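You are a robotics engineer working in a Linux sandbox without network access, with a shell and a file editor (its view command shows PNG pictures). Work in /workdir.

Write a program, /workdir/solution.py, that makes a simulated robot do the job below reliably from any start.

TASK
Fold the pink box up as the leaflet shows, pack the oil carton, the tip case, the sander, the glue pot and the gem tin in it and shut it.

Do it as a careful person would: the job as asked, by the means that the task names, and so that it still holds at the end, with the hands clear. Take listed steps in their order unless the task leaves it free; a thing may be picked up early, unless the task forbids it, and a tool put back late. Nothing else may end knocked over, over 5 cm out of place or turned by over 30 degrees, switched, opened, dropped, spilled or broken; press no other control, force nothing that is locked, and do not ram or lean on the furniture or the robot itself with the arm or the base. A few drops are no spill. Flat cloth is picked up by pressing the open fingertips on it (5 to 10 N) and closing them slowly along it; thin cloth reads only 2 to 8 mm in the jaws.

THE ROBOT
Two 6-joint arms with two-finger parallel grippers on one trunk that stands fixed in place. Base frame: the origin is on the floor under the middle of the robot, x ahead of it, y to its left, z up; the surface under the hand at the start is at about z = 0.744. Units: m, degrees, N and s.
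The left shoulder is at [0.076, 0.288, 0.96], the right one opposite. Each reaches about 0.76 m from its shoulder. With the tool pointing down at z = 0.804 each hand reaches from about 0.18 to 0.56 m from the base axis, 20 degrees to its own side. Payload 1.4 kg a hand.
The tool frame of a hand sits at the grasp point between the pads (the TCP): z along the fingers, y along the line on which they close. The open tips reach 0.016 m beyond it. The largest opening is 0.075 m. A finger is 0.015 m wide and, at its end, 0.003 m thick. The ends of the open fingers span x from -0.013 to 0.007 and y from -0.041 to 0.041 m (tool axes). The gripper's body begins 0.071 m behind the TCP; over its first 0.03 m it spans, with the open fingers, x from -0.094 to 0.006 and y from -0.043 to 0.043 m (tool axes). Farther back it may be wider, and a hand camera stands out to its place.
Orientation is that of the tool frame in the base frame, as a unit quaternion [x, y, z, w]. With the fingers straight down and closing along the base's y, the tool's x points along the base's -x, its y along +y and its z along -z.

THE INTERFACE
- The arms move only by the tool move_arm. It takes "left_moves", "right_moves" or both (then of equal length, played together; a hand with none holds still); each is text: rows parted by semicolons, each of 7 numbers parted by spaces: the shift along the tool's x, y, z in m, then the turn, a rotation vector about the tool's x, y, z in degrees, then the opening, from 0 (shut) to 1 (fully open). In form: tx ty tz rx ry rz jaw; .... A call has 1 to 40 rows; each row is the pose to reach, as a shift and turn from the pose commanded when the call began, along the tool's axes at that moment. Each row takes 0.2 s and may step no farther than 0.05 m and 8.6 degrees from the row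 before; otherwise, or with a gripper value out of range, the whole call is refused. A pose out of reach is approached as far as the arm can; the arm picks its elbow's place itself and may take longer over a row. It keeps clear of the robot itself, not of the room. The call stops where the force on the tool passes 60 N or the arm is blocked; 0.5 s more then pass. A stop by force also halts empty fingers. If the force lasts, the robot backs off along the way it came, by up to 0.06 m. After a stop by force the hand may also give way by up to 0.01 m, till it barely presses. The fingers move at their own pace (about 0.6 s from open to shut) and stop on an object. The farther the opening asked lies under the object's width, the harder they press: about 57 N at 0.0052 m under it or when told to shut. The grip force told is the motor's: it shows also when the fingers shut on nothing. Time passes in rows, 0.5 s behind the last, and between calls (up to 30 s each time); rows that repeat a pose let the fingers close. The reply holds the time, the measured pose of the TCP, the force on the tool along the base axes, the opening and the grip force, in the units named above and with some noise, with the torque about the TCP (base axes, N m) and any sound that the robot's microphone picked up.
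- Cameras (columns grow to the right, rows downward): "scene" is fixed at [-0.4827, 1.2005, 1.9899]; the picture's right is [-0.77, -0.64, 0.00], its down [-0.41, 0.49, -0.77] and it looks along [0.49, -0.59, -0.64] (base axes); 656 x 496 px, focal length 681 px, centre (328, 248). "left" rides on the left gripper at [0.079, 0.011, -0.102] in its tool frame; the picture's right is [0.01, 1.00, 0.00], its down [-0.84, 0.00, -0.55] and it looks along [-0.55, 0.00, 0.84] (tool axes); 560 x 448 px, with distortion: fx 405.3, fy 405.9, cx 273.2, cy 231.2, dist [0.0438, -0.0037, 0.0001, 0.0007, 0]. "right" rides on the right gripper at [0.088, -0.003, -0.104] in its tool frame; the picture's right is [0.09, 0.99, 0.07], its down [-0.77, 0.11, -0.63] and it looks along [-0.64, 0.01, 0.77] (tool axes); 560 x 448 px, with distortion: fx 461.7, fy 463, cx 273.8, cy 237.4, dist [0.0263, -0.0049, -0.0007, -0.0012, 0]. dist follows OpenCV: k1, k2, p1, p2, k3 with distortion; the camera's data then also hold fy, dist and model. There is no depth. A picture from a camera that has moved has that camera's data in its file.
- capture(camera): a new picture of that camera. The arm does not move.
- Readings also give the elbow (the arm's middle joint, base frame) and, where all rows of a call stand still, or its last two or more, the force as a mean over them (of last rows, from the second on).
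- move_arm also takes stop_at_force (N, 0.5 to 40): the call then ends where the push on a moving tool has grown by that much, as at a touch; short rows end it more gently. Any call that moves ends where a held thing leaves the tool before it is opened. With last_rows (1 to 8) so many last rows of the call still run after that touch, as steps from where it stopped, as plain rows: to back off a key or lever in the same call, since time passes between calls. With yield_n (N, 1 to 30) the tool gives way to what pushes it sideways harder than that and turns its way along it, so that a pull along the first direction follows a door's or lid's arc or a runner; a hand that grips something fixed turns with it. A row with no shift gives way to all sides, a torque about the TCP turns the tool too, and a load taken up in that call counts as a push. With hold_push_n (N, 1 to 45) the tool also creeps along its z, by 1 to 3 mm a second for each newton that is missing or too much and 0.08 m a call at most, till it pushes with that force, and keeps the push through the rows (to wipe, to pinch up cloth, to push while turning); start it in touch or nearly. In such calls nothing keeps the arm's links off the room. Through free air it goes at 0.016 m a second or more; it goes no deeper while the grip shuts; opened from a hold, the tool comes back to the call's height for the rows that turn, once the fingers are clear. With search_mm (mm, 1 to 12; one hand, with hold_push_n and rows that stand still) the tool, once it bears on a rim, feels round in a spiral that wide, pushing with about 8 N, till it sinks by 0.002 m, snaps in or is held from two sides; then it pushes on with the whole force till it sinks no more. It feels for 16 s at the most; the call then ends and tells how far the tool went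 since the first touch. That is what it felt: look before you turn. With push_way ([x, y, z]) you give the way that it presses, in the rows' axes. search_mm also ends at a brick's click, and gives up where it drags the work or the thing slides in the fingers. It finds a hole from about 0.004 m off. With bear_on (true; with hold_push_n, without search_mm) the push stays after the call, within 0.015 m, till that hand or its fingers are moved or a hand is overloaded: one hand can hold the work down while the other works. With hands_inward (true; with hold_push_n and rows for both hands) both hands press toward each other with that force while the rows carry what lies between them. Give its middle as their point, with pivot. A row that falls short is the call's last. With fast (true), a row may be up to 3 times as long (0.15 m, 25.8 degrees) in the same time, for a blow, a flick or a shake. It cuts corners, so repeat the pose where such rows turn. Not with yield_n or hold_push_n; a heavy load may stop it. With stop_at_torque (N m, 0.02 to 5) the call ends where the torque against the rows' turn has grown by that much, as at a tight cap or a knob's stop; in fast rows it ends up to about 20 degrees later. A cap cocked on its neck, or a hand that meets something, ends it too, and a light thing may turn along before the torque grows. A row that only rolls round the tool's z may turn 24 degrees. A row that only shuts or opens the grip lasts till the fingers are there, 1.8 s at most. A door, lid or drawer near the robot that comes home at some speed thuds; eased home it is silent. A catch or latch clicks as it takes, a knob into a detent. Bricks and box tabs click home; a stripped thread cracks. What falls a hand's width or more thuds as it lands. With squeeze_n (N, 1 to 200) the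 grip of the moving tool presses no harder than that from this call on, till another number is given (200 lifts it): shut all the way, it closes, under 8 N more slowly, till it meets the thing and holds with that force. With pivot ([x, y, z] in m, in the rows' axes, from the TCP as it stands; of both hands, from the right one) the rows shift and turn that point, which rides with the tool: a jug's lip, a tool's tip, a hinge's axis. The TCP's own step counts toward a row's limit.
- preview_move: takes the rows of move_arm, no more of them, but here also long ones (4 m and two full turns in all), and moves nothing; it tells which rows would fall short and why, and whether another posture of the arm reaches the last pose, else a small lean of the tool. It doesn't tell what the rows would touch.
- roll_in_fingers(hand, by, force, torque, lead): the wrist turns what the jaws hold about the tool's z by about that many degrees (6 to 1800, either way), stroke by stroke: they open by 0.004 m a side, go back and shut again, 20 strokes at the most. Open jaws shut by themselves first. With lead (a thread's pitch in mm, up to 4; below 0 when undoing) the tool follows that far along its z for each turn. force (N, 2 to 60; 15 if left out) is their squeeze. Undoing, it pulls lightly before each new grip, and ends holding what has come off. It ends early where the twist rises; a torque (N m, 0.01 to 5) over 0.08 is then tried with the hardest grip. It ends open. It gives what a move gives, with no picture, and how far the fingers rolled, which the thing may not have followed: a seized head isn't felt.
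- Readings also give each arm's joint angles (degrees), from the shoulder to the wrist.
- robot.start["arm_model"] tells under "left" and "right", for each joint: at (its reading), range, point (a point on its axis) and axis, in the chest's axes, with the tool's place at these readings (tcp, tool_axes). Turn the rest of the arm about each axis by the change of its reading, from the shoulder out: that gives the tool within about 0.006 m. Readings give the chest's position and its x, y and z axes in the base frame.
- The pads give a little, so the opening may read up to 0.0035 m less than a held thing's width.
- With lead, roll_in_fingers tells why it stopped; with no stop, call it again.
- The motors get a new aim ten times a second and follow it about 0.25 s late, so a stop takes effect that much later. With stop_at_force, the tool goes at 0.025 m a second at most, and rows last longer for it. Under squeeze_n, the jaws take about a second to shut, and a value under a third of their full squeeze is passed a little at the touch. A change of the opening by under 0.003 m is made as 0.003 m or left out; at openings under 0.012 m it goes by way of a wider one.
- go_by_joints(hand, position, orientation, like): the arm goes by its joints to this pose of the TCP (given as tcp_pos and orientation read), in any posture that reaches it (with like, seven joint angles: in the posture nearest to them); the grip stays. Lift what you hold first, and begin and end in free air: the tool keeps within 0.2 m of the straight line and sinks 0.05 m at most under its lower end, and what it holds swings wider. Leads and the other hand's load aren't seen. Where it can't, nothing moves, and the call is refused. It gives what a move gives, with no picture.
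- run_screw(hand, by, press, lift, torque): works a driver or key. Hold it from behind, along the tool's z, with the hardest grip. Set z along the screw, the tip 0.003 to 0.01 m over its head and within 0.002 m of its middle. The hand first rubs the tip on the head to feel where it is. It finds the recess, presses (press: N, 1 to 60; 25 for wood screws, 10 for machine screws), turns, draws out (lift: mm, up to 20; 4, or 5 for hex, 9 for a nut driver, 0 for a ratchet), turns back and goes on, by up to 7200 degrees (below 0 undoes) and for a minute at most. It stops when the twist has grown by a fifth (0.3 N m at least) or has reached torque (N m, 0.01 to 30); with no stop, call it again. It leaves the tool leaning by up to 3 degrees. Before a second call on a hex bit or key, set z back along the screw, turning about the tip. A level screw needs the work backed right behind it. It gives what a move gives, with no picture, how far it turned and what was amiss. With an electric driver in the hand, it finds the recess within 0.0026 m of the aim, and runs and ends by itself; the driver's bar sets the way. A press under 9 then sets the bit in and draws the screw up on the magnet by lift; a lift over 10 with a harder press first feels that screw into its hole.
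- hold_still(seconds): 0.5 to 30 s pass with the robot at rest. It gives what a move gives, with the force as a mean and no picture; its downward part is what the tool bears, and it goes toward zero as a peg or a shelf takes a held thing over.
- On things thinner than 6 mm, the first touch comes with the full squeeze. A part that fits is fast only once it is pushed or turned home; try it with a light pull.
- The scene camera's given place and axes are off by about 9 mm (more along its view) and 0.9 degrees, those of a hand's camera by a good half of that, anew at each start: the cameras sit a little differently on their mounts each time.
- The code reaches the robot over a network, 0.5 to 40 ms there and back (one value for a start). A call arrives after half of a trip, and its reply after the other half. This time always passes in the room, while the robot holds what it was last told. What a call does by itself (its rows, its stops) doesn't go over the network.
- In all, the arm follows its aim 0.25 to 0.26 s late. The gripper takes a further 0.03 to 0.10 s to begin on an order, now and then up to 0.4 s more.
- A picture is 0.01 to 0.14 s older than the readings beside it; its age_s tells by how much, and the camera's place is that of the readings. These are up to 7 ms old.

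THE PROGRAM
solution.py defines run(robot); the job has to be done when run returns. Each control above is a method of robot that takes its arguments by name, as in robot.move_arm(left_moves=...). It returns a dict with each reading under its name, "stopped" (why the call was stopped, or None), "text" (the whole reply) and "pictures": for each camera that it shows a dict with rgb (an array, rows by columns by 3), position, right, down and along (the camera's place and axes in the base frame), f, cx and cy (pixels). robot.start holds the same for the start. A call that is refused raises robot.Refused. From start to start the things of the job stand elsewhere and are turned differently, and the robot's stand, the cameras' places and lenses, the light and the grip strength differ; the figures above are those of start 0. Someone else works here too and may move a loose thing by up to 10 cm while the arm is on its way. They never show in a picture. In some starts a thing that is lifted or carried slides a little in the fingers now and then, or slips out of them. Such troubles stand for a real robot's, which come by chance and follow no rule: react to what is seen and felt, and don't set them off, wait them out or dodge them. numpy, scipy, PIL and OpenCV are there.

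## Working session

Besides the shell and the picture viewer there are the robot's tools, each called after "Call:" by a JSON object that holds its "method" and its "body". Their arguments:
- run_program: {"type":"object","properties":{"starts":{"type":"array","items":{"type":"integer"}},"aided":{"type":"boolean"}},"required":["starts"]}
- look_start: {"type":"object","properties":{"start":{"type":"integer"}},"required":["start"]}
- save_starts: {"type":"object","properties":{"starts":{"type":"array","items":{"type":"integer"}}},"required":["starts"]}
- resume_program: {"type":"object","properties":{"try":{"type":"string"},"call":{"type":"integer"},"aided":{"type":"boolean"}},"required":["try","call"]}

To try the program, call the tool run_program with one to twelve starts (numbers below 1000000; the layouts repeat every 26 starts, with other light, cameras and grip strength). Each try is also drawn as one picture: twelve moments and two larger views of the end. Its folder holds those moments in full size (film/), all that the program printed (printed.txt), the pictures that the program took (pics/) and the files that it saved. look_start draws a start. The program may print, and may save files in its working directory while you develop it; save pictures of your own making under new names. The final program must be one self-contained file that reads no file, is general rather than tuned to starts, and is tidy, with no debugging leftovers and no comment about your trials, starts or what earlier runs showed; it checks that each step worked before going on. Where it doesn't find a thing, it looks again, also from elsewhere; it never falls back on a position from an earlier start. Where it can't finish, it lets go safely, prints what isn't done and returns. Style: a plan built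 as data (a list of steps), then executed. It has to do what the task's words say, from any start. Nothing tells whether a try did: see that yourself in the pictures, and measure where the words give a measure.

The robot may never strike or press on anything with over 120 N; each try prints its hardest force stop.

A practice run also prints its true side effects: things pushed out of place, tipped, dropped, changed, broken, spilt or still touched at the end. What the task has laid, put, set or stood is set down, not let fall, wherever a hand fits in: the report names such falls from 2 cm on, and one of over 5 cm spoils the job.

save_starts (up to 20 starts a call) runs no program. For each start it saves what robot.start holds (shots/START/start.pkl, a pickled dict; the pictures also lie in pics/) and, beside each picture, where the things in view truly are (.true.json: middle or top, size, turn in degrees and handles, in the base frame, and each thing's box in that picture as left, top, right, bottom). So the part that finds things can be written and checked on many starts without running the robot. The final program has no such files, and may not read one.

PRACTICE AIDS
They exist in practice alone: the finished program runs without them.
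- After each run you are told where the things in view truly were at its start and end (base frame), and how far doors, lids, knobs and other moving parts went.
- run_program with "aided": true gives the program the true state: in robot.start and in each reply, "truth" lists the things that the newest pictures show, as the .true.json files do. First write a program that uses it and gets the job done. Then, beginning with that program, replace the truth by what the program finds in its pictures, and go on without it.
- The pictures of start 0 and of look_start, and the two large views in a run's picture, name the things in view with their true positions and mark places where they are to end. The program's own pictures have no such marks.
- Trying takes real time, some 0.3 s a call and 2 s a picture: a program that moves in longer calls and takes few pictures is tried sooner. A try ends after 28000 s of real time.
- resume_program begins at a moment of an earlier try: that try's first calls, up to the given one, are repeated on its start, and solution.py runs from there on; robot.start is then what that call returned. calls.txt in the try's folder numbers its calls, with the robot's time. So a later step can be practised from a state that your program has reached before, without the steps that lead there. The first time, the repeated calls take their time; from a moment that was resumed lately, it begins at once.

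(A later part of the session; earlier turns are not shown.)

Call:
{"method": "run_program", "body": {"starts": [46,50,43,27,28,30,32,33,44,45], "aided": true}}

```text
start 46: the program ran to its end; ended at 1089 s after 696 calls; force stops 0; side effects: none; picture: runs/097_start46/film.png
truly, at the start (base frame, m): pink box middle [0.435, 0.09, 0.737], turned -7.0 degrees; oil carton middle [0.505, -0.335, 0.754], turned 31.0 degrees; pink box inside top [0.435, 0.092, 0.739], turned -7.0 degrees; tip case middle [0.46, -0.302, 0.753], turned -134.0 degrees; sander middle [0.438, -0.253, 0.755], turned -125.0 degrees; glue pot middle [0.372, -0.139, 0.754], turned 21.0 degrees; gem tin middle [0.363, -0.2, 0.754], turned 162.0 degrees; pink box left front ear middle [0.303, 0.003, 0.737], turned to -0.0 degrees (shut 90.0, open 0.0); pink box left side middle [0.315, 0.105, 0.737], turned to 0.0 degrees (shut 90.0, open 0.0); pink box front wall middle [0.423, -0.01, 0.737], turned to -0.0 degrees (shut 90.0, open 0.0); pink box wall top middle [0.42, -0.037, 0.737], turned to -0.0 degrees (shut 90.0, open 0.0); pink box left back ear middle [0.327, 0.204, 0.737], turned to 0.0 degrees (shut 90.0, open 0.0); pink box inner wall middle [0.417, -0.064, 0.737], turned to -0.0 degrees (shut 90.0, open 0.0); kit goods board middle [0.429, -0.256, 0.741], turned -146.0 degrees; pink box back wall middle [0.447, 0.19, 0.737], turned to -0.0 degrees (shut 90.0, open 0.0); pink box left lid wing middle [0.349, 0.301, 0.737], turned to 0.0 degrees (shut 90.0, open 0.0)
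truly, at the end (base frame, m): pink box middle [0.383, 0.097, 0.737], turned -30.0 degrees; pink box inside top [0.384, 0.098, 0.739], turned -30.0 degrees; pink box wall top middle [0.346, 0.033, 0.786], turned to 85.6 degrees (shut 90.0, open 0.0); pink box lid middle [0.387, 0.103, 0.784], turned to 93.6 degrees (shut 90.0, open 0.0); pink box lid flap middle [0.35, 0.04, 0.763], turned to 86.1 degrees (shut 90.0, open 0.0); pink box inner wall middle [0.348, 0.036, 0.762], turned to 93.5 degrees (shut 90.0, open 0.0); pink box front wall middle [0.344, 0.03, 0.761], turned to 89.4 degrees (shut 90.0, open 0.0); pink box left back ear middle [0.36, 0.195, 0.761], turned to 89.4 degrees (shut 90.0, open 0.0); pink box left lid wing middle [0.307, 0.146, 0.766], turned to 94.0 degrees (shut 90.0, open 0.0); pink box left side middle [0.3, 0.145, 0.761], turned to 90.3 degrees (shut 90.0, open 0.0); pink box right lid wing middle [0.464, 0.055, 0.766], turned to 94.4 degrees (shut 90.0, open 0.0); pink box back wall middle [0.422, 0.164, 0.761], turned to 87.5 degrees (shut 90.0, open 0.0); pink box right side middle [0.466, 0.048, 0.761], turned to 90.2 degrees (shut 90.0, open 0.0); kit goods board middle [0.423, -0.259, 0.741], turned -144.0 degrees
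truly, parts that move: pink box left front ear turns from 90 (shut) to 0 (open) degrees: -0 at the start, -27.1 to 172 on the way, 89.6 at the end; pink box left side turns from 90 (shut) to 0 (open) degrees: 0 at the start, 0 to 145.9 on the way, 90.3 at the end; pink box front wall turns from 90 (shut) to 0 (open) degrees: -0 at the start, -1.6 to 91.2 on the way, 89.4 at the end; pink box wall top turns from 90 (shut) to 0 (open) degrees: -0 at the start, -0 to 93.6 on the way, 85.6 at the end; pink box left back ear turns from 90 (shut) to 0 (open) degrees: 0 at the start, -27 to 172 on the way, 89.4 at the end; pink box inner wall turns from 90 (shut) to 0 (open) degrees: -0 at the start, -0 to 101.9 on the way, 93.5 at the end; pink box back wall turns from 90 (shut) to 0 (open) degrees: -0 at the start, -0.8 to 90.6 on the way, 87.5 at the end; pink box left lid wing turns from 90 (shut) to 0 (open) degrees: 0 at the start, 0 to 172 on the way, 94 at the end

start 50: the program ran to its end; ended at 1079 s after 677 calls; force stops 0; side effects: none; picture: runs/097_start50/film.png
truly, at the start (base frame, m): pink box middle [0.48, 0.114, 0.736], turned -12.0 degrees; oil carton middle [0.548, -0.192, 0.754], turned -83.0 degrees; pink box inside top [0.48, 0.116, 0.738], turned -12.0 degrees; tip case middle [0.491, -0.188, 0.753], turned -94.0 degrees; sander middle [0.412, -0.202, 0.753], turned 72.0 degrees; glue pot middle [0.654, -0.244, 0.753], turned -99.0 degrees; gem tin middle [0.6, -0.213, 0.752], turned 163.0 degrees; pink box left front ear middle [0.34, 0.04, 0.736], turned to -0.0 degrees (shut 90.0, open 0.0); pink box left side middle [0.362, 0.14, 0.736], turned to 0.0 degrees (shut 90.0, open 0.0); pink box front wall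 middle [0.458, 0.015, 0.736], turned to -0.0 degrees (shut 90.0, open 0.0); pink box wall top middle [0.452, -0.011, 0.736], turned to -0.0 degrees (shut 90.0, open 0.0); pink box left back ear middle [0.384, 0.238, 0.736], turned to 0.0 degrees (shut 90.0, open 0.0); pink box inner wall middle [0.447, -0.038, 0.736], turned to -0.0 degrees (shut 90.0, open 0.0); pink box back wall middle [0.502, 0.212, 0.736], turned to -0.0 degrees (shut 90.0, open 0.0); pink box right front ear middle [0.576, -0.012, 0.736], turned to -0.0 degrees (shut 90.0, open 0.0); pink box left lid wing middle [0.415, 0.332, 0.736], turned to 0.0 degrees (shut 90.0, open 0.0)
truly, at the end (base frame, m): pink box middle [0.419, 0.075, 0.736], turned -7.0 degrees; pink box wall top middle [0.409, 0.002, 0.785], turned to 82.3 degrees (shut 90.0, open 0.0); pink box lid middle [0.419, 0.082, 0.785], turned to 92.3 degrees (shut 90.0, open 0.0); pink box lid flap middle [0.41, 0.01, 0.766], turned to 87.3 degrees (shut 90.0, open 0.0); pink box inner wall middle [0.41, 0.005, 0.762], turned to 96.7 degrees (shut 90.0, open 0.0); pink box front wall middle [0.409, -0.002, 0.761], turned to 89.4 degrees (shut 90.0, open 0.0); pink box left front ear middle [0.343, 0.01, 0.761], turned to 89.6 degrees (shut 90.0, open 0.0); pink box left back ear middle [0.359, 0.156, 0.761], turned to 89.4 degrees (shut 90.0, open 0.0); pink box left lid wing middle [0.329, 0.09, 0.767], turned to 92.8 degrees (shut 90.0, open 0.0); pink box left side middle [0.323, 0.087, 0.761], turned to 89.7 degrees (shut 90.0, open 0.0); pink box back wall middle [0.428, 0.152, 0.761], turned to 87.3 degrees (shut 90.0, open 0.0); pink box right lid wing middle [0.509, 0.067, 0.767], turned to 93.0 degrees (shut 90.0, open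 0.0); pink box right side middle [0.515, 0.063, 0.761], turned to 89.3 degrees (shut 90.0, open 0.0); kit goods board middle [0.536, -0.203, 0.74], turned 81.0 degrees
truly, parts that move: pink box left front ear turns from 90 (shut) to 0 (open) degrees: -0 at the start, -21.9 to 172 on the way, 89.6 at the end; pink box left side turns from 90 (shut) to 0 (open) degrees: 0 at the start, 0 to 143.9 on the way, 89.7 at the end; pink box front wall turns from 90 (shut) to 0 (open) degrees: -0 at the start, -0 to 91.4 on the way, 89.4 at the end; pink box wall top turns from 90 (shut) to 0 (open) degrees: -0 at the start, -0 to 98.3 on the way, 82.3 at the end; pink box left back ear turns from 90 (shut) to 0 (open) degrees: 0 at the start, -21.9 to 172 on the way, 89.4 at the end; pink box inner wall turns from 90 (shut) to 0 (open) degrees: -0 at the start, -0 to 108.7 on the way, 96.7 at the end; pink box back wall turns from 90 (shut) to 0 (open) degrees: -0 at the start, -1.5 to 90.6 on the way, 87.3 at the end; pink box right front ear turns from 90 (shut) to 0 (open) degrees: -0 at the start, -20.5 to 172 on the way, 89.6 at the end

start 43: the program ran to its end; ended at 1276 s after 836 calls; force stops 0; side effects: none; picture: runs/097_start43/film.png
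truly, at the start (base frame, m): pink box middle [0.422, 0.049, 0.739], turned -132.0 degrees; oil carton middle [0.434, -0.371, 0.756], turned 170.0 degrees; pink box inside top [0.423, 0.048, 0.741], turned -132.0 degrees; tip case middle [0.403, -0.318, 0.755], turned 20.0 degrees; sander middle [0.375, -0.247, 0.757], turned 11.0 degrees; glue pot middle [0.316, -0.201, 0.755], turned -33.0 degrees; gem tin middle [0.351, -0.139, 0.756], turned -28.0 degrees; pink box right front ear middle [0.265, 0.027, 0.739], turned to -0.0 degrees (shut 90.0, open 0.0); pink box front wall middle [0.346, 0.116, 0.739], turned to -0.0 degrees (shut 90.0, open 0.0); pink box right side middle [0.342, -0.042, 0.739], turned to 0.0 degrees (shut 90.0, open 0.0); pink box wall top middle [0.326, 0.134, 0.739], turned to -0.0 degrees (shut 90.0, open 0.0); pink box inner wall middle [0.306, 0.152, 0.739], turned to 0.0 degrees (shut 90.0, open 0.0); pink box right back ear middle [0.417, -0.108, 0.739], turned to 0.0 degrees (shut 90.0, open 0.0); pink box left front ear middle [0.425, 0.207, 0.739], turned to -0.0 degrees (shut 90.0, open 0.0); pink box back wall middle [0.497, -0.018, 0.739], turned to -0.0 degrees (shut 90.0, open 0.0); pink box left side middle [0.502, 0.139, 0.739], turned to 0.0 degrees (shut 90.0, open 0.0)
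truly, at the end (base frame, m): pink box middle [0.385, 0.088, 0.739], turned -30.0 degrees; pink box wall top middle [0.348, 0.025, 0.787], turned to 86.5 degrees (shut 90.0, open 0.0); pink box lid flap middle [0.352, 0.032, 0.768], turned to 87.3 degrees (shut 90.0, open 0.0); pink box lid middle [0.389, 0.094, 0.788], turned to 92.3 degrees (shut 90.0, open 0.0); pink box inner wall middle [0.35, 0.028, 0.764], turned to 92.7 degrees (shut 90.0, open 0.0); pink box front wall middle [0.346, 0.022, 0.763], turned to 89.4 degrees (shut 90.0, open 0.0); pink box left lid wing middle [0.309, 0.138, 0.769], turned to 93.1 degrees (shut 90.0, open 0.0); pink box left side middle [0.302, 0.137, 0.763], turned to 91.0 degrees (shut 90.0, open 0.0); pink box back wall middle [0.424, 0.155, 0.763], turned to 87.4 degrees (shut 90.0, open 0.0); pink box right lid wing middle [0.464, 0.046, 0.769], turned to 97.5 degrees (shut 90.0, open 0.0); pink box right side middle [0.468, 0.039, 0.763], turned to 90.5 degrees (shut 90.0, open 0.0); kit goods board middle [0.362, -0.267, 0.742], turned -152.0 degrees; leaflet middle [0.636, 0.427, 0.87], turned -90.0 degrees
truly, parts that move: pink box right front ear turns from 90 (shut) to 0 (open) degrees: -0 at the start, -21.2 to 172 on the way, 89.6 at the end; pink box front wall turns from 90 (shut) to 0 (open) degrees: -0 at the start, -0.5 to 91.4 on the way, 89.4 at the end; pink box right side turns from 90 (shut) to 0 (open) degrees: 0 at the start, 0 to 143.7 on the way, 90.5 at the end; pink box wall top turns from 90 (shut) to 0 (open) degrees: -0 at the start, -0 to 97.5 on the way, 86.5 at the end; pink box inner wall turns from 90 (shut) to 0 (open) degrees: 0 at the start, 0 to 101.1 on the way, 92.7 at the end;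 pink box right back ear turns from 90 (shut) to 0 (open) degrees: 0 at the start, -8.1 to 172 on the way, 89.4 at the end; pink box left front ear turns from 90 (shut) to 0 (open) degrees: -0 at the start, -26.1 to 172 on the way, 89.6 at the end; pink box back wall turns from 90 (shut) to 0 (open) degrees: -0 at the start, -0.9 to 90.6 on the way, 87.4 at the end

start 27: the program ran to its end; ended at 1254 s after 1044 calls; force stops 0; side effects: none; picture: runs/097_start27/film.png
truly, at the start (base frame, m): pink box middle [0.333, 0.212, 0.737], turned -83.0 degrees; oil carton middle [0.372, -0.28, 0.754], turned 167.0 degrees; pink box inside top [0.335, 0.212, 0.738], turned -83.0 degrees; tip case middle [0.372, -0.196, 0.753], turned 22.0 degrees; sander middle [0.341, -0.145, 0.754], turned 166.0 degrees; glue pot middle [0.308, -0.063, 0.753], turned 83.0 degrees; gem tin middle [0.335, -0.012, 0.753], turned -73.0 degrees; kit goods board middle [0.342, -0.15, 0.74], turned -167.0 degrees; pink box right side middle [0.348, 0.092, 0.737], turned to 0.0 degrees (shut 90.0, open 0.0); pink box right front ear middle [0.246, 0.079, 0.737], turned to -0.0 degrees (shut 90.0, open 0.0); pink box front wall middle [0.233, 0.199, 0.737], turned to -0.0 degrees (shut 90.0, open 0.0); pink box wall top middle [0.206, 0.196, 0.737], turned to -0.0 degrees (shut 90.0, open 0.0); pink box right back ear middle [0.447, 0.104, 0.737], turned to 0.0 degrees (shut 90.0, open 0.0); pink box inner wall middle [0.179, 0.192, 0.737], turned to 0.0 degrees (shut 90.0, open 0.0); pink box back wall middle [0.433, 0.224, 0.737], turned to -0.0 degrees (shut 90.0, open 0.0); pink box left side middle [0.318, 0.331, 0.737], turned to 0.0 degrees (shut 90.0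, open 0.0)
truly, at the end (base frame, m): pink box middle [0.304, 0.14, 0.737], turned -89.0 degrees; oil carton middle [0.334, 0.098, 0.747], turned -87.0 degrees; pink box inside top [0.306, 0.14, 0.738], turned -89.0 degrees; tip case middle [0.372, -0.196, 0.753], turned 22.0 degrees; sander middle [0.341, -0.145, 0.754], turned 166.0 degrees; glue pot middle [0.308, -0.063, 0.753], turned 83.0 degrees; gem tin middle [0.335, -0.012, 0.753], turned -73.0 degrees; pink box lid flap middle [0.421, 0.142, 0.919], turned to 66.6 degrees (shut 90.0, open 0.0); pink box right lid wing middle [0.411, 0.051, 0.844], turned to 93.4 degrees (shut 90.0, open 0.0); pink box left lid wing middle [0.409, 0.233, 0.844], turned to 93.5 degrees (shut 90.0, open 0.0); pink box wall top middle [0.231, 0.139, 0.785], turned to 85.7 degrees (shut 90.0, open 0.0); pink box right side middle [0.306, 0.044, 0.761], turned to 90.4 degrees (shut 90.0, open 0.0); pink box right front ear middle [0.232, 0.072, 0.76], turned to 89.6 degrees (shut 90.0, open 0.0); pink box lid middle [0.428, 0.142, 0.838], turned to 41.9 degrees (shut 90.0, open 0.0); pink box left side middle [0.303, 0.237, 0.761], turned to 90.2 degrees (shut 90.0, open 0.0); pink box left front ear middle [0.23, 0.207, 0.761], turned to 89.6 degrees (shut 90.0, open 0.0)
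truly, parts that move: pink box right side turns from 90 (shut) to 0 (open) degrees: 0 at the start, 0 to 143 on the way, 90.4 at the end; pink box right front ear turns from 90 (shut) to 0 (open) degrees: -0 at the start, -19.5 to 172 on the way, 89.6 at the end; pink box front wall turns from 90 (shut) to 0 (open) degrees: -0 at the start, -0.5 to 91.2 on the way, 89.4 at the end; pink box wall top turns from 90 (shut) to 0 (open) degrees: -0 at the start, -0 to 98.2 on the way, 85.7 at the end; pink box right back ear turns from 90 (shut) to 0 (open) degrees: 0 at the start, -19.4 to 172 on the way, 96.1 at the end; pink box inner wall turns from 90 (shut) to 0 (open) degrees: 0 at the start, 0 to 108.7 on the way, 93.4 at the end; pink box back wall turns from 90 (shut) to 0 (open) degrees: -0 at the start, -1.3 to 62.9 on the way, 40 at the end; pink box left side turns from 90 (shut) to 0 (open) degrees: 0 at the start, 0 to 143.6 on the way, 90.2 at the end

start 28: the program ran to its end; ended at 1129 s after 677 calls; force stops 0; side effects: none; picture: runs/097_start28/film.png
truly, at the start (base frame, m): pink box middle [0.451, 0.2, 0.741], turned -82.0 degrees; oil carton middle [0.339, -0.073, 0.757], turned -93.0 degrees; pink box inside top [0.452, 0.2, 0.742], turned -82.0 degrees; tip case middle [0.419, -0.074, 0.756], turned -98.0 degrees; sander middle [0.466, -0.109, 0.757], turned 50.0 degrees; glue pot middle [0.517, -0.117, 0.757], turned -18.0 degrees; gem tin middle [0.552, -0.155, 0.757], turned -85.0 degrees; pink box inner wall middle [0.297, 0.179, 0.741], turned to -0.0 degrees (shut 90.0, open 0.0); pink box wall top middle [0.324, 0.183, 0.741], turned to -0.0 degrees (shut 90.0, open 0.0); pink box right front ear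 middle [0.365, 0.067, 0.741], turned to -0.0 degrees (shut 90.0, open 0.0); pink box front wall middle [0.351, 0.187, 0.741], turned to -0.0 degrees (shut 90.0, open 0.0); pink box right side middle [0.467, 0.08, 0.741], turned to 0.0 degrees (shut 90.0, open 0.0); pink box left front ear middle [0.333, 0.306, 0.741], turned to -0.0 degrees (shut 90.0, open 0.0); pink box left side middle [0.435, 0.32, 0.741], turned to 0.0 degrees (shut 90.0, open 0.0); kit goods board middle [0.461, -0.094, 0.744], turned 76.0 degrees; pink box right back ear middle [0.566, 0.094, 0.741], turned to 0.0 degrees (shut 90.0, open 0.0)
truly, at the end (base frame, m): pink box middle [0.461, 0.133, 0.741], turned -90.0 degrees; oil carton middle [0.339, -0.073, 0.757], turned -93.0 degrees; pink box inside top [0.462, 0.133, 0.742], turned -90.0 degrees; tip case middle [0.419, -0.074, 0.756], turned -98.0 degrees; sander middle [0.466, -0.109, 0.757], turned 50.0 degrees; glue pot middle [0.517, -0.117, 0.757], turned -18.0 degrees; gem tin middle [0.552, -0.155, 0.757], turned -85.0 degrees; pink box inner wall middle [0.364, 0.133, 0.795], turned to 37.6 degrees (shut 90.0, open 0.0); pink box wall top middle [0.347, 0.133, 0.775], turned to 57.8 degrees (shut 90.0, open 0.0); pink box left front ear middle [0.386, 0.202, 0.767], turned to 88.7 degrees (shut 90.0, open 0.0); pink box right front ear middle [0.386, 0.064, 0.767], turned to 86.8 degrees (shut 90.0, open 0.0); pink box front wall middle [0.365, 0.133, 0.756], turned to 39.2 degrees (shut 90.0, open 0.0); pink box left side middle [0.46, 0.232, 0.765], turned to 85.2 degrees (shut 90.0, open 0.0); pink box right side middle [0.461, 0.035, 0.765], turned to 85.3 degrees (shut 90.0, open 0.0); pink box left back ear middle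 [0.533, 0.205, 0.767], turned to 91.7 degrees (shut 90.0, open 0.0); kit goods board middle [0.461, -0.094, 0.744], turned 76.0 degrees
truly, parts that move: pink box inner wall turns from 90 (shut) to 0 (open) degrees: -0 at the start, -0 to 72.6 on the way, 37.6 at the end; pink box wall top turns from 90 (shut) to 0 (open) degrees: -0 at the start, -0 to 98.3 on the way, 57.8 at the end; pink box right front ear turns from 90 (shut) to 0 (open) degrees: -0 at the start, -22 to 172 on the way, 86.8 at the end; pink box front wall turns from 90 (shut) to 0 (open) degrees: -0 at the start, -7.7 to 90.8 on the way, 39.2 at the end; pink box right side turns from 90 (shut) to 0 (open) degrees: 0 at the start, 0 to 144.1 on the way, 85.3 at the end; pink box left front ear turns from 90 (shut) to 0 (open) degrees: -0 at the start, -20.2 to 172 on the way, 88.7 at the end; pink box left side turns from 90 (shut) to 0 (open) degrees: 0 at the start, 0 to 143.4 on the way, 85.2 at the end; pink box right back ear turns from 90 (shut) to 0 (open) degrees: 0 at the start, -10.5 to 172 on the way, 91.5 at the end

start 30: the program ran to its end; ended at 1399 s after 857 calls; force stops 0; side effects: none; picture: runs/097_start30/film.png
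truly, at the start (base frame, m): pink box middle [0.387, 0.178, 0.734], turned -101.0 degrees; oil carton middle [0.349, -0.235, 0.75], turned -8.0 degrees; pink box inside top [0.388, 0.178, 0.736], turned -101.0 degrees; tip case middle [0.342, -0.169, 0.75], turned -158.0 degrees; sander middle [0.351, -0.109, 0.751], turned -19.0 degrees; glue pot middle [0.385, -0.033, 0.75], turned 23.0 degrees; gem tin middle [0.33, -0.059, 0.751], turned -121.0 degrees; pink box right side middle [0.364, 0.06, 0.734], turned to 0.0 degrees (shut 90.0, open 0.0); pink box right front ear middle [0.263, 0.079, 0.734], turned to -0.0 degrees (shut 90.0, open 0.0); pink box front wall middle [0.288, 0.197, 0.734], turned to -0.0 degrees (shut 90.0, open 0.0); pink box right back ear middle [0.462, 0.041, 0.734], turned to 0.0 degrees (shut 90.0, open 0.0); pink box wall top middle [0.261, 0.203, 0.734], turned to -0.0 degrees (shut 90.0, open 0.0); pink box inner wall middle [0.234, 0.208, 0.734], turned to 0.0 degrees (shut 90.0, open 0.0); pink box back wall middle [0.486, 0.159, 0.734], turned to -0.0 degrees (shut 90.0, open 0.0); kit goods board middle [0.358, -0.118, 0.737], turned 176.0 degrees; pink box left side middle [0.41, 0.296, 0.734], turned to 0.0 degrees (shut 90.0, open 0.0)
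truly, at the end (base frame, m): pink box middle [0.321, 0.066, 0.734], turned -1.0 degrees; oil carton middle [0.366, 0.093, 0.744], turned 179.0 degrees; pink box inside top [0.321, 0.068, 0.736], turned -1.0 degrees; tip case middle [0.283, 0.041, 0.744], turned 0.0 degrees; sander middle [0.296, 0.091, 0.745], turned 180.0 degrees; glue pot middle [0.392, 0.039, 0.744], turned -156.0 degrees; gem tin middle [0.352, 0.044, 0.745], turned 79.0 degrees; pink box lid flap middle [0.323, 0.124, 0.916], turned to 65.5 degrees (shut 90.0, open 0.0); pink box lid middle [0.324, 0.158, 0.842], turned to 51.2 degrees (shut 90.0, open 0.0); pink box left lid wing middle [0.233, 0.142, 0.841], turned to 94.6 degrees (shut 90.0, open 0.0); pink box right lid wing middle [0.415, 0.137, 0.841], turned to 91.0 degrees (shut 90.0, open 0.0); pink box wall top middle [0.319, -0.008, 0.782], turned to 87.4 degrees (shut 90.0, open 0.0); pink box left front ear middle [0.252, -0.006, 0.758], turned to 89.6 degrees (shut 90.0, open 0.0); pink box inner wall middle [0.319, -0.004, 0.759], turned to 91.7 degrees (shut 90.0, open 0.0); pink box front wall middle [0.319, -0.011, 0.758], turned to 89.4 degrees (shut 90.0, open 0.0); pink box left side middle [0.225, 0.068, 0.758], turned to 90.2 degrees (shut 90.0, open 0.0)
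truly, parts that move: pink box right side turns from 90 (shut) to 0 (open) degrees: 0 at the start, 0 to 142.1 on the way, 89.3 at the end; pink box right front ear turns from 90 (shut) to 0 (open) degrees: -0 at the start, -16.9 to 172 on the way, 89.6 at the end; pink box front wall turns from 90 (shut) to 0 (open) degrees: -0 at the start, -0.9 to 91.4 on the way, 89.4 at the end; pink box right back ear turns from 90 (shut) to 0 (open) degrees: 0 at the start, -16.9 to 172 on the way, 89.2 at the end; pink box wall top turns from 90 (shut) to 0 (open) degrees: -0 at the start, -0 to 97.4 on the way, 87.4 at the end; pink box inner wall turns from 90 (shut) to 0 (open) degrees: 0 at the start, 0 to 100.1 on the way, 91.7 at the end; pink box back wall turns from 90 (shut) to 0 (open) degrees: -0 at the start, -1 to 90.6 on the way, 50.9 at the end; pink box left side turns from 90 (shut) to 0 (open) degrees: 0 at the start, 0 to 139.6 on the way, 90.2 at the end

start 32: the program ran to its end; ended at 758 s after 485 calls; force stops 0; side effects: none; picture: runs/097_start32/film.png
truly, at the start (base frame, m): pink box middle [0.398, 0.118, 0.749], turned -105.0 degrees; oil carton middle [0.387, -0.199, 0.767], turned -55.0 degrees; pink box inside top [0.4, 0.118, 0.751], turned -105.0 degrees; tip case middle [0.44, -0.146, 0.766], turned -24.0 degrees; sander middle [0.358, -0.243, 0.767], turned -49.0 degrees; glue pot middle [0.333, -0.284, 0.766], turned 0.0 degrees; kit goods board middle [0.363, -0.219, 0.753], turned -51.0 degrees; pink box right front ear middle [0.267, 0.029, 0.749], turned to -0.0 degrees (shut 90.0, open 0.0); pink box right side middle [0.366, 0.002, 0.749], turned to 0.0 degrees (shut 90.0, open 0.0); pink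 box front wall middle [0.301, 0.145, 0.749], turned to -0.0 degrees (shut 90.0, open 0.0); pink box wall top middle [0.275, 0.152, 0.749], turned to -0.0 degrees (shut 90.0, open 0.0); pink box inner wall middle [0.249, 0.16, 0.749], turned to 0.0 degrees (shut 90.0, open 0.0); pink box right back ear middle [0.463, -0.025, 0.749], turned to 0.0 degrees (shut 90.0, open 0.0); pink box back wall middle [0.495, 0.091, 0.749], turned to -0.0 degrees (shut 90.0, open 0.0); pink t-shirt middle [0.634, -0.318, 0.792], its own corners (two of the hem, then the upper outer ends) [[0.54, -0.319, 0.751], [0.645, -0.3, 0.75], [0.544, -0.441, 0.76], [0.569, -0.253, 0.749]], the middle of its top edge [0.741, -0.357, 0.753], 12% lying open; pink box left front ear middle [0.332, 0.262, 0.749], turned to -0.0 degrees (shut 90.0, open 0.0)
truly, at the end (base frame, m): pink box middle [0.433, 0.052, 0.75], turned -88.0 degrees; oil carton middle [0.387, -0.199, 0.767], turned -55.0 degrees; pink box inside top [0.434, 0.052, 0.751], turned -88.0 degrees; tip case middle [0.44, -0.146, 0.766], turned -24.0 degrees; sander middle [0.358, -0.243, 0.767], turned -49.0 degrees; glue pot middle [0.333, -0.284, 0.766], turned 0.0 degrees; gem tin middle [0.237, -0.274, 0.767], turned 65.0 degrees; pink box inner wall middle [0.292, 0.048, 0.784], turned to 24.4 degrees (shut 90.0, open 0.0); pink box left front ear middle [0.359, 0.12, 0.776], turned to 91.8 degrees (shut 90.0, open 0.0); pink box right front ear middle [0.362, -0.019, 0.775], turned to 91.4 degrees (shut 90.0, open 0.0); pink box wall top middle [0.306, 0.049, 0.761], turned to 24.0 degrees (shut 90.0, open 0.0); pink box front wall middle [0.332, 0.049, 0.754], turned to 11.6 degrees (shut 90.0, open 0.0); pink box left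 side middle [0.43, 0.151, 0.774], turned to 84.7 degrees (shut 90.0, open 0.0); pink box right side middle [0.435, -0.046, 0.774], turned to 86.0 degrees (shut 90.0, open 0.0); kit goods board middle [0.363, -0.219, 0.753], turned -51.0 degrees; pink box left back ear middle [0.502, 0.126, 0.776], turned to 93.3 degrees (shut 90.0, open 0.0)
truly, parts that move: pink box right front ear turns from 90 (shut) to 0 (open) degrees: -0 at the start, -25.8 to 172 on the way, 91.4 at the end; pink box right side turns from 90 (shut) to 0 (open) degrees: 0 at the start, 0 to 145.4 on the way, 86 at the end; pink box front wall turns from 90 (shut) to 0 (open) degrees: -0 at the start, -1.1 to 90.8 on the way, 11.6 at the end; pink box wall top turns from 90 (shut) to 0 (open) degrees: -0 at the start, -0 to 98 on the way, 24 at the end; pink box inner wall turns from 90 (shut) to 0 (open) degrees: 0 at the start, 0 to 81.2 on the way, 24.4 at the end; pink box right back ear turns from 90 (shut) to 0 (open) degrees: 0 at the start, -25.7 to 172 on the way, 92.1 at the end; pink box back wall turns from 90 (shut) to 0 (open) degrees: -0 at the start, -0.9 to 1.2 on the way, -0 at the end; pink box left front ear turns from 90 (shut) to 0 (open) degrees: -0 at the start, -22.7 to 172 on the way, 91.8 at the end

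start 33: the program ran to its end; ended at 887 s after 557 calls; force stops 0; side effects: none; picture: runs/097_start33/film.png
truly, at the start (base frame, m): pink box middle [0.393, 0.118, 0.743], turned -94.0 degrees; oil carton middle [0.419, -0.286, 0.761], turned 7.0 degrees; pink box inside top [0.395, 0.118, 0.745], turned -94.0 degrees; tip case middle [0.385, -0.242, 0.76], turned 12.0 degrees; sander middle [0.383, -0.169, 0.76], turned -157.0 degrees; glue pot middle [0.345, -0.136, 0.76], turned 142.0 degrees; gem tin middle [0.349, -0.086, 0.76], turned -23.0 degrees; kit goods board middle [0.37, -0.194, 0.746], turned -163.0 degrees; pink box right front ear middle [0.282, 0.005, 0.743], turned to -0.0 degrees (shut 90.0, open 0.0); pink box wall top middle [0.265, 0.127, 0.743], turned to -0.0 degrees (shut 90.0, open 0.0); pink box front wall middle [0.293, 0.125, 0.743], turned to -0.0 degrees (shut 90.0, open 0.0); pink box inner wall middle [0.238, 0.129, 0.743], turned to -0.0 degrees (shut 90.0, open 0.0); pink box right side middle [0.384, -0.002, 0.743], turned to 0.0 degrees (shut 90.0, open 0.0); pink box right back ear middle [0.484, -0.01, 0.743], turned to 0.0 degrees (shut 90.0, open 0.0); pink box left front ear middle [0.3, 0.246, 0.743], turned to -0.0 degrees (shut 90.0, open 0.0); pink box back wall middle [0.494, 0.11, 0.743], turned to -0.0 degrees (shut 90.0, open 0.0)
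truly, at the end (base frame, m): pink box middle [0.407, 0.054, 0.743], turned -90.0 degrees; pink box inside top [0.409, 0.054, 0.745], turned -90.0 degrees; tip case middle [0.384, -0.245, 0.76], turned 12.0 degrees; glue pot middle [0.345, -0.139, 0.76], turned 142.0 degrees; gem tin middle [0.348, -0.09, 0.76], turned -23.0 degrees; pink box inner wall middle [0.319, 0.054, 0.801], turned to 33.0 degrees (shut 90.0, open 0.0); pink box wall top middle [0.3, 0.054, 0.783], turned to 57.6 degrees (shut 90.0, open 0.0); pink box right front ear middle [0.333, -0.015, 0.77], turned to 89.3 degrees (shut 90.0, open 0.0); pink box left front ear middle [0.333, 0.123, 0.769], turned to 88.4 degrees (shut 90.0, open 0.0); pink box front wall middle [0.315, 0.054, 0.762], turned to 49.5 degrees (shut 90.0, open 0.0); pink box right side middle [0.407, -0.044, 0.767], turned to 85.4 degrees (shut 90.0, open 0.0); pink box left side middle [0.407, 0.152, 0.767], turned to 87.1 degrees (shut 90.0, open 0.0); pink box right back ear middle [0.479, -0.017, 0.769], turned to 91.3 degrees (shut 90.0, open 0.0); kit goods board middle [0.37, -0.198, 0.746], turned -163.0 degrees; pink box left back ear middle [0.48, 0.125, 0.769], turned to 90.9 degrees (shut 90.0, open 0.0); pink box back wall middle [0.508, 0.054, 0.743], turned to -0.0 degrees (shut 90.0, open 0.0)
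truly, parts that move: pink box right front ear turns from 90 (shut) to 0 (open) degrees: -0 at the start, -21.4 to 172 on the way, 89.3 at the end; pink box wall top turns from 90 (shut) to 0 (open) degrees: -0 at the start, -0 to 98 on the way, 57.6 at the end; pink box front wall turns from 90 (shut) to 0 (open) degrees: -0 at the start, -8.1 to 91.3 on the way, 49.5 at the end; pink box inner wall turns from 90 (shut) to 0 (open) degrees: -0 at the start, -0.4 to 60.4 on the way, 33 at the end; pink box right side turns from 90 (shut) to 0 (open) degrees: 0 at the start, 0 to 143.8 on the way, 85.4 at the end; pink box right back ear turns from 90 (shut) to 0 (open) degrees: 0 at the start, -21.4 to 172 on the way, 91.3 at the end; pink box left front ear turns from 90 (shut) to 0 (open) degrees: -0 at the start, -27.9 to 172 on the way, 88.4 at the end; pink box back wall turns from 90 (shut) to 0 (open) degrees: -0 at the start, -1.3 to 0.6 on the way, -0 at the end

start 44: the program ran to its end; ended at 1099 s after 787 calls; force stops 0; side effects: none; picture: runs/097_start44/film.png
truly, at the start (base frame, m): pink box middle [0.424, 0.254, 0.744], turned -100.0 degrees; oil carton middle [0.626, -0.046, 0.761], turned 86.0 degrees; pink box inside top [0.426, 0.253, 0.746], turned -100.0 degrees; tip case middle [0.578, -0.074, 0.76], turned -89.0 degrees; sander middle [0.507, -0.103, 0.761], turned -74.0 degrees; glue pot middle [0.402, -0.1, 0.761], turned -8.0 degrees; gem tin middle [0.463, -0.101, 0.761], turned -28.0 degrees; pink box right front ear middle [0.303, 0.152, 0.744], turned to -0.0 degrees (shut 90.0, open 0.0); pink box right side middle [0.404, 0.135, 0.744], turned to 0.0 degrees (shut 90.0, open 0.0); pink box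 front wall middle [0.325, 0.271, 0.744], turned to -0.0 degrees (shut 90.0, open 0.0); pink box wall top middle [0.298, 0.275, 0.744], turned to -0.0 degrees (shut 90.0, open 0.0); pink box inner wall middle [0.271, 0.28, 0.744], turned to -0.0 degrees (shut 90.0, open 0.0); kit goods board middle [0.515, -0.09, 0.748], turned -81.0 degrees; pink box right back ear middle [0.502, 0.118, 0.744], turned to 0.0 degrees (shut 90.0, open 0.0); pink box back wall middle [0.523, 0.237, 0.744], turned to -0.0 degrees (shut 90.0, open 0.0); pink box left front ear middle [0.344, 0.39, 0.744], turned to -0.0 degrees (shut 90.0, open 0.0)
truly, at the end (base frame, m): pink box middle [0.377, 0.115, 0.744], turned -110.0 degrees; oil carton middle [0.594, -0.06, 0.761], turned 93.0 degrees; pink box inside top [0.378, 0.114, 0.746], turned -110.0 degrees; tip case middle [0.563, -0.081, 0.76], turned -87.0 degrees; sander middle [0.372, 0.156, 0.755], turned -110.0 degrees; glue pot middle [0.35, 0.101, 0.754], turned -17.0 degrees; gem tin middle [0.335, 0.058, 0.754], turned 43.0 degrees; pink box lid flap middle [0.471, 0.081, 0.93], turned to 65.7 degrees (shut 90.0, open 0.0); pink box right lid wing middle [0.437, -0.003, 0.853], turned to 93.8 degrees (shut 90.0, open 0.0); pink box lid middle [0.485, 0.076, 0.849], turned to 42.9 degrees (shut 90.0, open 0.0); pink box right side middle [0.344, 0.024, 0.768], turned to 90.0 degrees (shut 90.0, open 0.0); pink box wall top middle [0.308, 0.14, 0.793], turned to 84.8 degrees (shut 90.0, open 0.0); pink box right back ear middle [0.422, 0.025, 0.768], turned to 91.6 degrees (shut 90.0, open 0.0); pink box inner wall middle [0.311, 0.138, 0.769], turned to 94.3 degrees (shut 90.0, open 0.0); pink box front wall middle [0.305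, 0.141, 0.768], turned to 89.4 degrees (shut 90.0, open 0.0); pink box left lid wing middle [0.498, 0.167, 0.853], turned to 95.3 degrees (shut 90.0, open 0.0)
truly, parts that move: pink box right front ear turns from 90 (shut) to 0 (open) degrees: -0 at the start, -24.7 to 172 on the way, 89.6 at the end; pink box right side turns from 90 (shut) to 0 (open) degrees: 0 at the start, 0 to 145.1 on the way, 90 at the end; pink box front wall turns from 90 (shut) to 0 (open) degrees: -0 at the start, -0.6 to 91.3 on the way, 89.4 at the end; pink box wall top turns from 90 (shut) to 0 (open) degrees: -0 at the start, -0 to 98.3 on the way, 84.8 at the end; pink box inner wall turns from 90 (shut) to 0 (open) degrees: -0 at the start, -0 to 109.6 on the way, 94.3 at the end; pink box right back ear turns from 90 (shut) to 0 (open) degrees: 0 at the start, -9.3 to 172 on the way, 91.6 at the end; pink box back wall turns from 90 (shut) to 0 (open) degrees: -0 at the start, -1.6 to 66.8 on the way, 44.3 at the end; pink box left front ear turns from 90 (shut) to 0 (open) degrees: -0 at the start, -19.5 to 172 on the way, 89.6 at the end

start 45: the program ran to its end; ended at 1116 s after 659 calls; force stops 0; side effects: none; picture: runs/097_start45/film.png
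truly, at the start (base frame, m): pink box middle [0.429, 0.233, 0.75], turned -97.0 degrees; oil carton middle [0.347, -0.2, 0.767], turned -154.0 degrees; pink box inside top [0.43, 0.233, 0.752], turned -97.0 degrees; tip case middle [0.357, -0.143, 0.765], turned -156.0 degrees; sander middle [0.335, -0.08, 0.767], turned -149.0 degrees; glue pot middle [0.322, 0.02, 0.765], turned -42.0 degrees; gem tin middle [0.31, -0.029, 0.766], turned -172.0 degrees; pink box front wall middle [0.329, 0.246, 0.75], turned to -0.0 degrees (shut 90.0, open 0.0); pink box right front ear middle [0.312, 0.126, 0.75], turned to -0.0 degrees (shut 90.0, open 0.0); pink box wall top middle [0.302, 0.249, 0.75], turned to -0.0 degrees (shut 90.0, open 0.0); pink box inner wall middle [0.275, 0.253, 0.75], turned to 0.0 degrees (shut 90.0, open 0.0); pink box right side middle [0.413, 0.113, 0.75], turned to 0.0 degrees (shut 90.0, open 0.0); kit goods board middle [0.336, -0.085, 0.753], turned -172.0 degrees; pink box left front ear middle [0.342, 0.365, 0.75], turned to -0.0 degrees (shut 90.0, open 0.0); pink box back wall middle [0.529, 0.22, 0.75], turned to -0.0 degrees (shut 90.0, open 0.0); pink box right back ear middle [0.513, 0.101, 0.75], turned to 0.0 degrees (shut 90.0, open 0.0)
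truly, at the end (base frame, m): pink box middle [0.435, 0.191, 0.75], turned -91.0 degrees; oil carton middle [0.347, -0.2, 0.767], turned -154.0 degrees; pink box inside top [0.436, 0.191, 0.752], turned -91.0 degrees; tip case middle [0.357, -0.143, 0.765], turned -156.0 degrees; sander middle [0.335, -0.08, 0.767], turned -149.0 degrees; glue pot middle [0.322, 0.02, 0.765], turned -42.0 degrees; gem tin middle [0.31, -0.029, 0.766], turned -172.0 degrees; pink box inner wall middle [0.337, 0.192, 0.806], turned to 31.7 degrees (shut 90.0, open 0.0); pink box right front ear middle [0.359, 0.122, 0.777], turned to 86.3 degrees (shut 90.0, open 0.0); pink box wall top middle [0.321, 0.192, 0.784], turned to 58.7 degrees (shut 90.0, open 0.0); pink box left front ear middle [0.361, 0.262, 0.778], turned to 88.8 degrees (shut 90.0, open 0.0); pink box front wall middle [0.339, 0.192, 0.766], turned to 39.0 degrees (shut 90.0, open 0.0); pink box right side middle [0.433, 0.092, 0.775], turned to 84.8 degrees (shut 90.0, open 0.0); pink box left side middle [0.436, 0.29, 0.774], turned to 83.0 degrees (shut 90.0, open 0.0); kit goods board middle [0.336, -0.085, 0.753], turned -172.0 degrees; pink box right back ear middle [0.506, 0.118, 0.777], turned to 91.6 degrees (shut 90.0, open 0.0)
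truly, parts that move: pink box front wall turns from 90 (shut) to 0 (open) degrees: -0 at the start, -2.5 to 91 on the way, 39 at the end; pink box right front ear turns from 90 (shut) to 0 (open) degrees: -0 at the start, -19.2 to 172 on the way, 86.3 at the end; pink box wall top turns from 90 (shut) to 0 (open) degrees: -0 at the start, -0 to 99.5 on the way, 58.7 at the end; pink box inner wall turns from 90 (shut) to 0 (open) degrees: 0 at the start, -5.8 to 61.2 on the way, 31.7 at the end; pink box right side turns from 90 (shut) to 0 (open) degrees: 0 at the start, 0 to 143 on the way, 84.8 at the end; pink box left front ear turns from 90 (shut) to 0 (open) degrees: -0 at the start, -14.2 to 172 on the way, 88.8 at the end; pink box back wall turns from 90 (shut) to 0 (open) degrees: -0 at the start, -0.9 to 1 on the way, -0.2 at the end; pink box right back ear turns from 90 (shut) to 0 (open) degrees: 0 at the start, -19.1 to 172 on the way, 91.6 at the end
```

```bash
cd /workdir && cat > dev/sum.sh <<'E'
cd /workdir; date; for R in runs/$1*; do echo "## $R"; grep -E '^==|^[a-zA-Z]|!!' $R/log.txt | sed -E 's/^== ([a-z ]+) #([0-9]+) t([0-9]+).*/\1#\2/' | sed -E 's/left /L/; s/right /R/; s/front /F/; s/back /B/' | cut -c1-75 | uniq -c | sed -E 's/^ +1 //; s/^ +//' | tr '\n' ';' | cut -c1-${2:-1100}; echo; done
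E
bash dev/sum.sh 097
```

```text
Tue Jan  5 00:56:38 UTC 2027
## runs/097_start27
blank#0;right#41;Lside#58;Rside#90;RFear#105;RBear#154;LFear#221;LBear#269;Fwall#301;!! 364 heard: click, click;Bwall#374;!! 424 the Lforearm leant on something, up to 4 N;Lwing#432;!! 485 the Rforearm leant on something, up to 6 N;!! 486 the Rforearm leant on something, up to 6 N;Rwing#492;flap#537;oil carton#553;oil carton: the oil carton is not where it was;tip case#619;12 tip case: the tip case is not where it was;GAVE UP tip case;end#1044;

## runs/097_start28
blank#0;right#41;Lside#77;Rside#109;RFear#124;RBear#157;LFear#191;LBear#239;Fwall#271;GAVE UP Fwall;end#677;

## runs/097_start30
blank#0;right#41;Lside#71;Rside#108;RFear#138;RBear#185;!! 214 Rhand out of reach, approached as far as the arm can: row 10 (row ;RBear: a pose was out of reach;LFear#244;LBear#292;Fwall#338;!! 398 heard: click, click;Bwall#408;Lwing#461;!! 513 stopped in row 19 (Lhand): the held thing left the tool; the comma;Rwing#523;flap#582;oil carton#616;tip case#645;sander#700;glue pot#720;gem tin#744;lid#763;GAVE UP lid;end#857;

## runs/097_start32
blank#0;right#41;Lside#58;Rside#90;RFear#105;RBear#152;LFear#184;LBear#216;Fwall#248;GAVE UP Fwall;end#485;

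## runs/097_start33
blank#0;right#41;Lside#72;Rside#104;RFear#120;RBear#165;LFear#198;LBear#246;Fwall#278;!! 404 stopped in row 17 (Lhand): the held thing left the tool; the comma;GAVE UP Fwall;end#557;

## runs/097_start43
blank#0;right#41;Lside#58;Rside#110;RFear#138;RBear#218;LFear#251;LBear#315;Fwall#347;!! 403 heard: click, click;Bwall#413;!! 477 the Lforearm leant on something, up to 5 N;Lwing#485;!! 538 the Rforearm leant on something, up to 6 N;!! 539 the Rforearm leant on something, up to 4 N;Rwing#545;!! 597 stopped in row 9 (Rhand): the held thing Lthe tool; the commanded ;!! 598 stopped in row 14 (Rhand): the held thing Lthe tool; the commanded;flap#608;oil carton#625;tip case#659;sander#678;glue pot#697;gem tin#721;lid#740;end#836;

## runs/097_start44
blank#0;right#41;Lside#59;Rside#91;RFear#106;RBear#153;LFear#187;LBear#219;Fwall#251;!! 294 heard: click, click;Bwall#304;Lwing#361;!! 397 stopped in row 12 (Lhand): the held thing left the tool; the comma;Rwing#407;flap#453;oil carton#469;oil carton: the tip case has slipped out;oil carton: the fingers missed the oil carton;oil carton: the fingers missed the tip case;oil carton: the oil carton is not where it was;3 oil carton: it is nowhere to be seen;GAVE UP oil carton;end#787;

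## runs/097_start45
blank#0;right#41;Lside#80;Rside#117;RFear#146;RBear#194;LFear#228;LBear#276;Fwall#308;!! 378 stopped in row 3 (Rhand): the arm was blocked; the commanded pose ;Fwall: stopped in row 3 (Rhand): the arm was blocked; the commanded pose is;GAVE UP Fwall;end#659;

## runs/097_start46
blank#0;right#41;Lside#41;Rside#74;Rside: the hands find no room;RFear#166;RBear#211;LFear#243;LBear#275;Fwall#307;!! 351 heard: click, click;Bwall#361;Lwing#424;!! 475 the Rforearm leant on something, up to 7 N;!! 476 the Rforearm leant on something, up to 6 N;Rwing#482;flap#543;oil carton#559;tip case#583;sander#602;glue pot#621;gem tin#642;lid#662;end#696;

## runs/097_start50
blank#0;right#41;Lside#41;Rside#74;Rside: the hands find no room;RFear#135;RBear#183;LFear#216;LBear#248;Fwall#280;!! 334 heard: click, click;Bwall#344;Lwing#399;Rwing#462;flap#520;oil carton#536;tip case#561;sander#580;glue pot#600;gem tin#647;lid#647;end#677;
```

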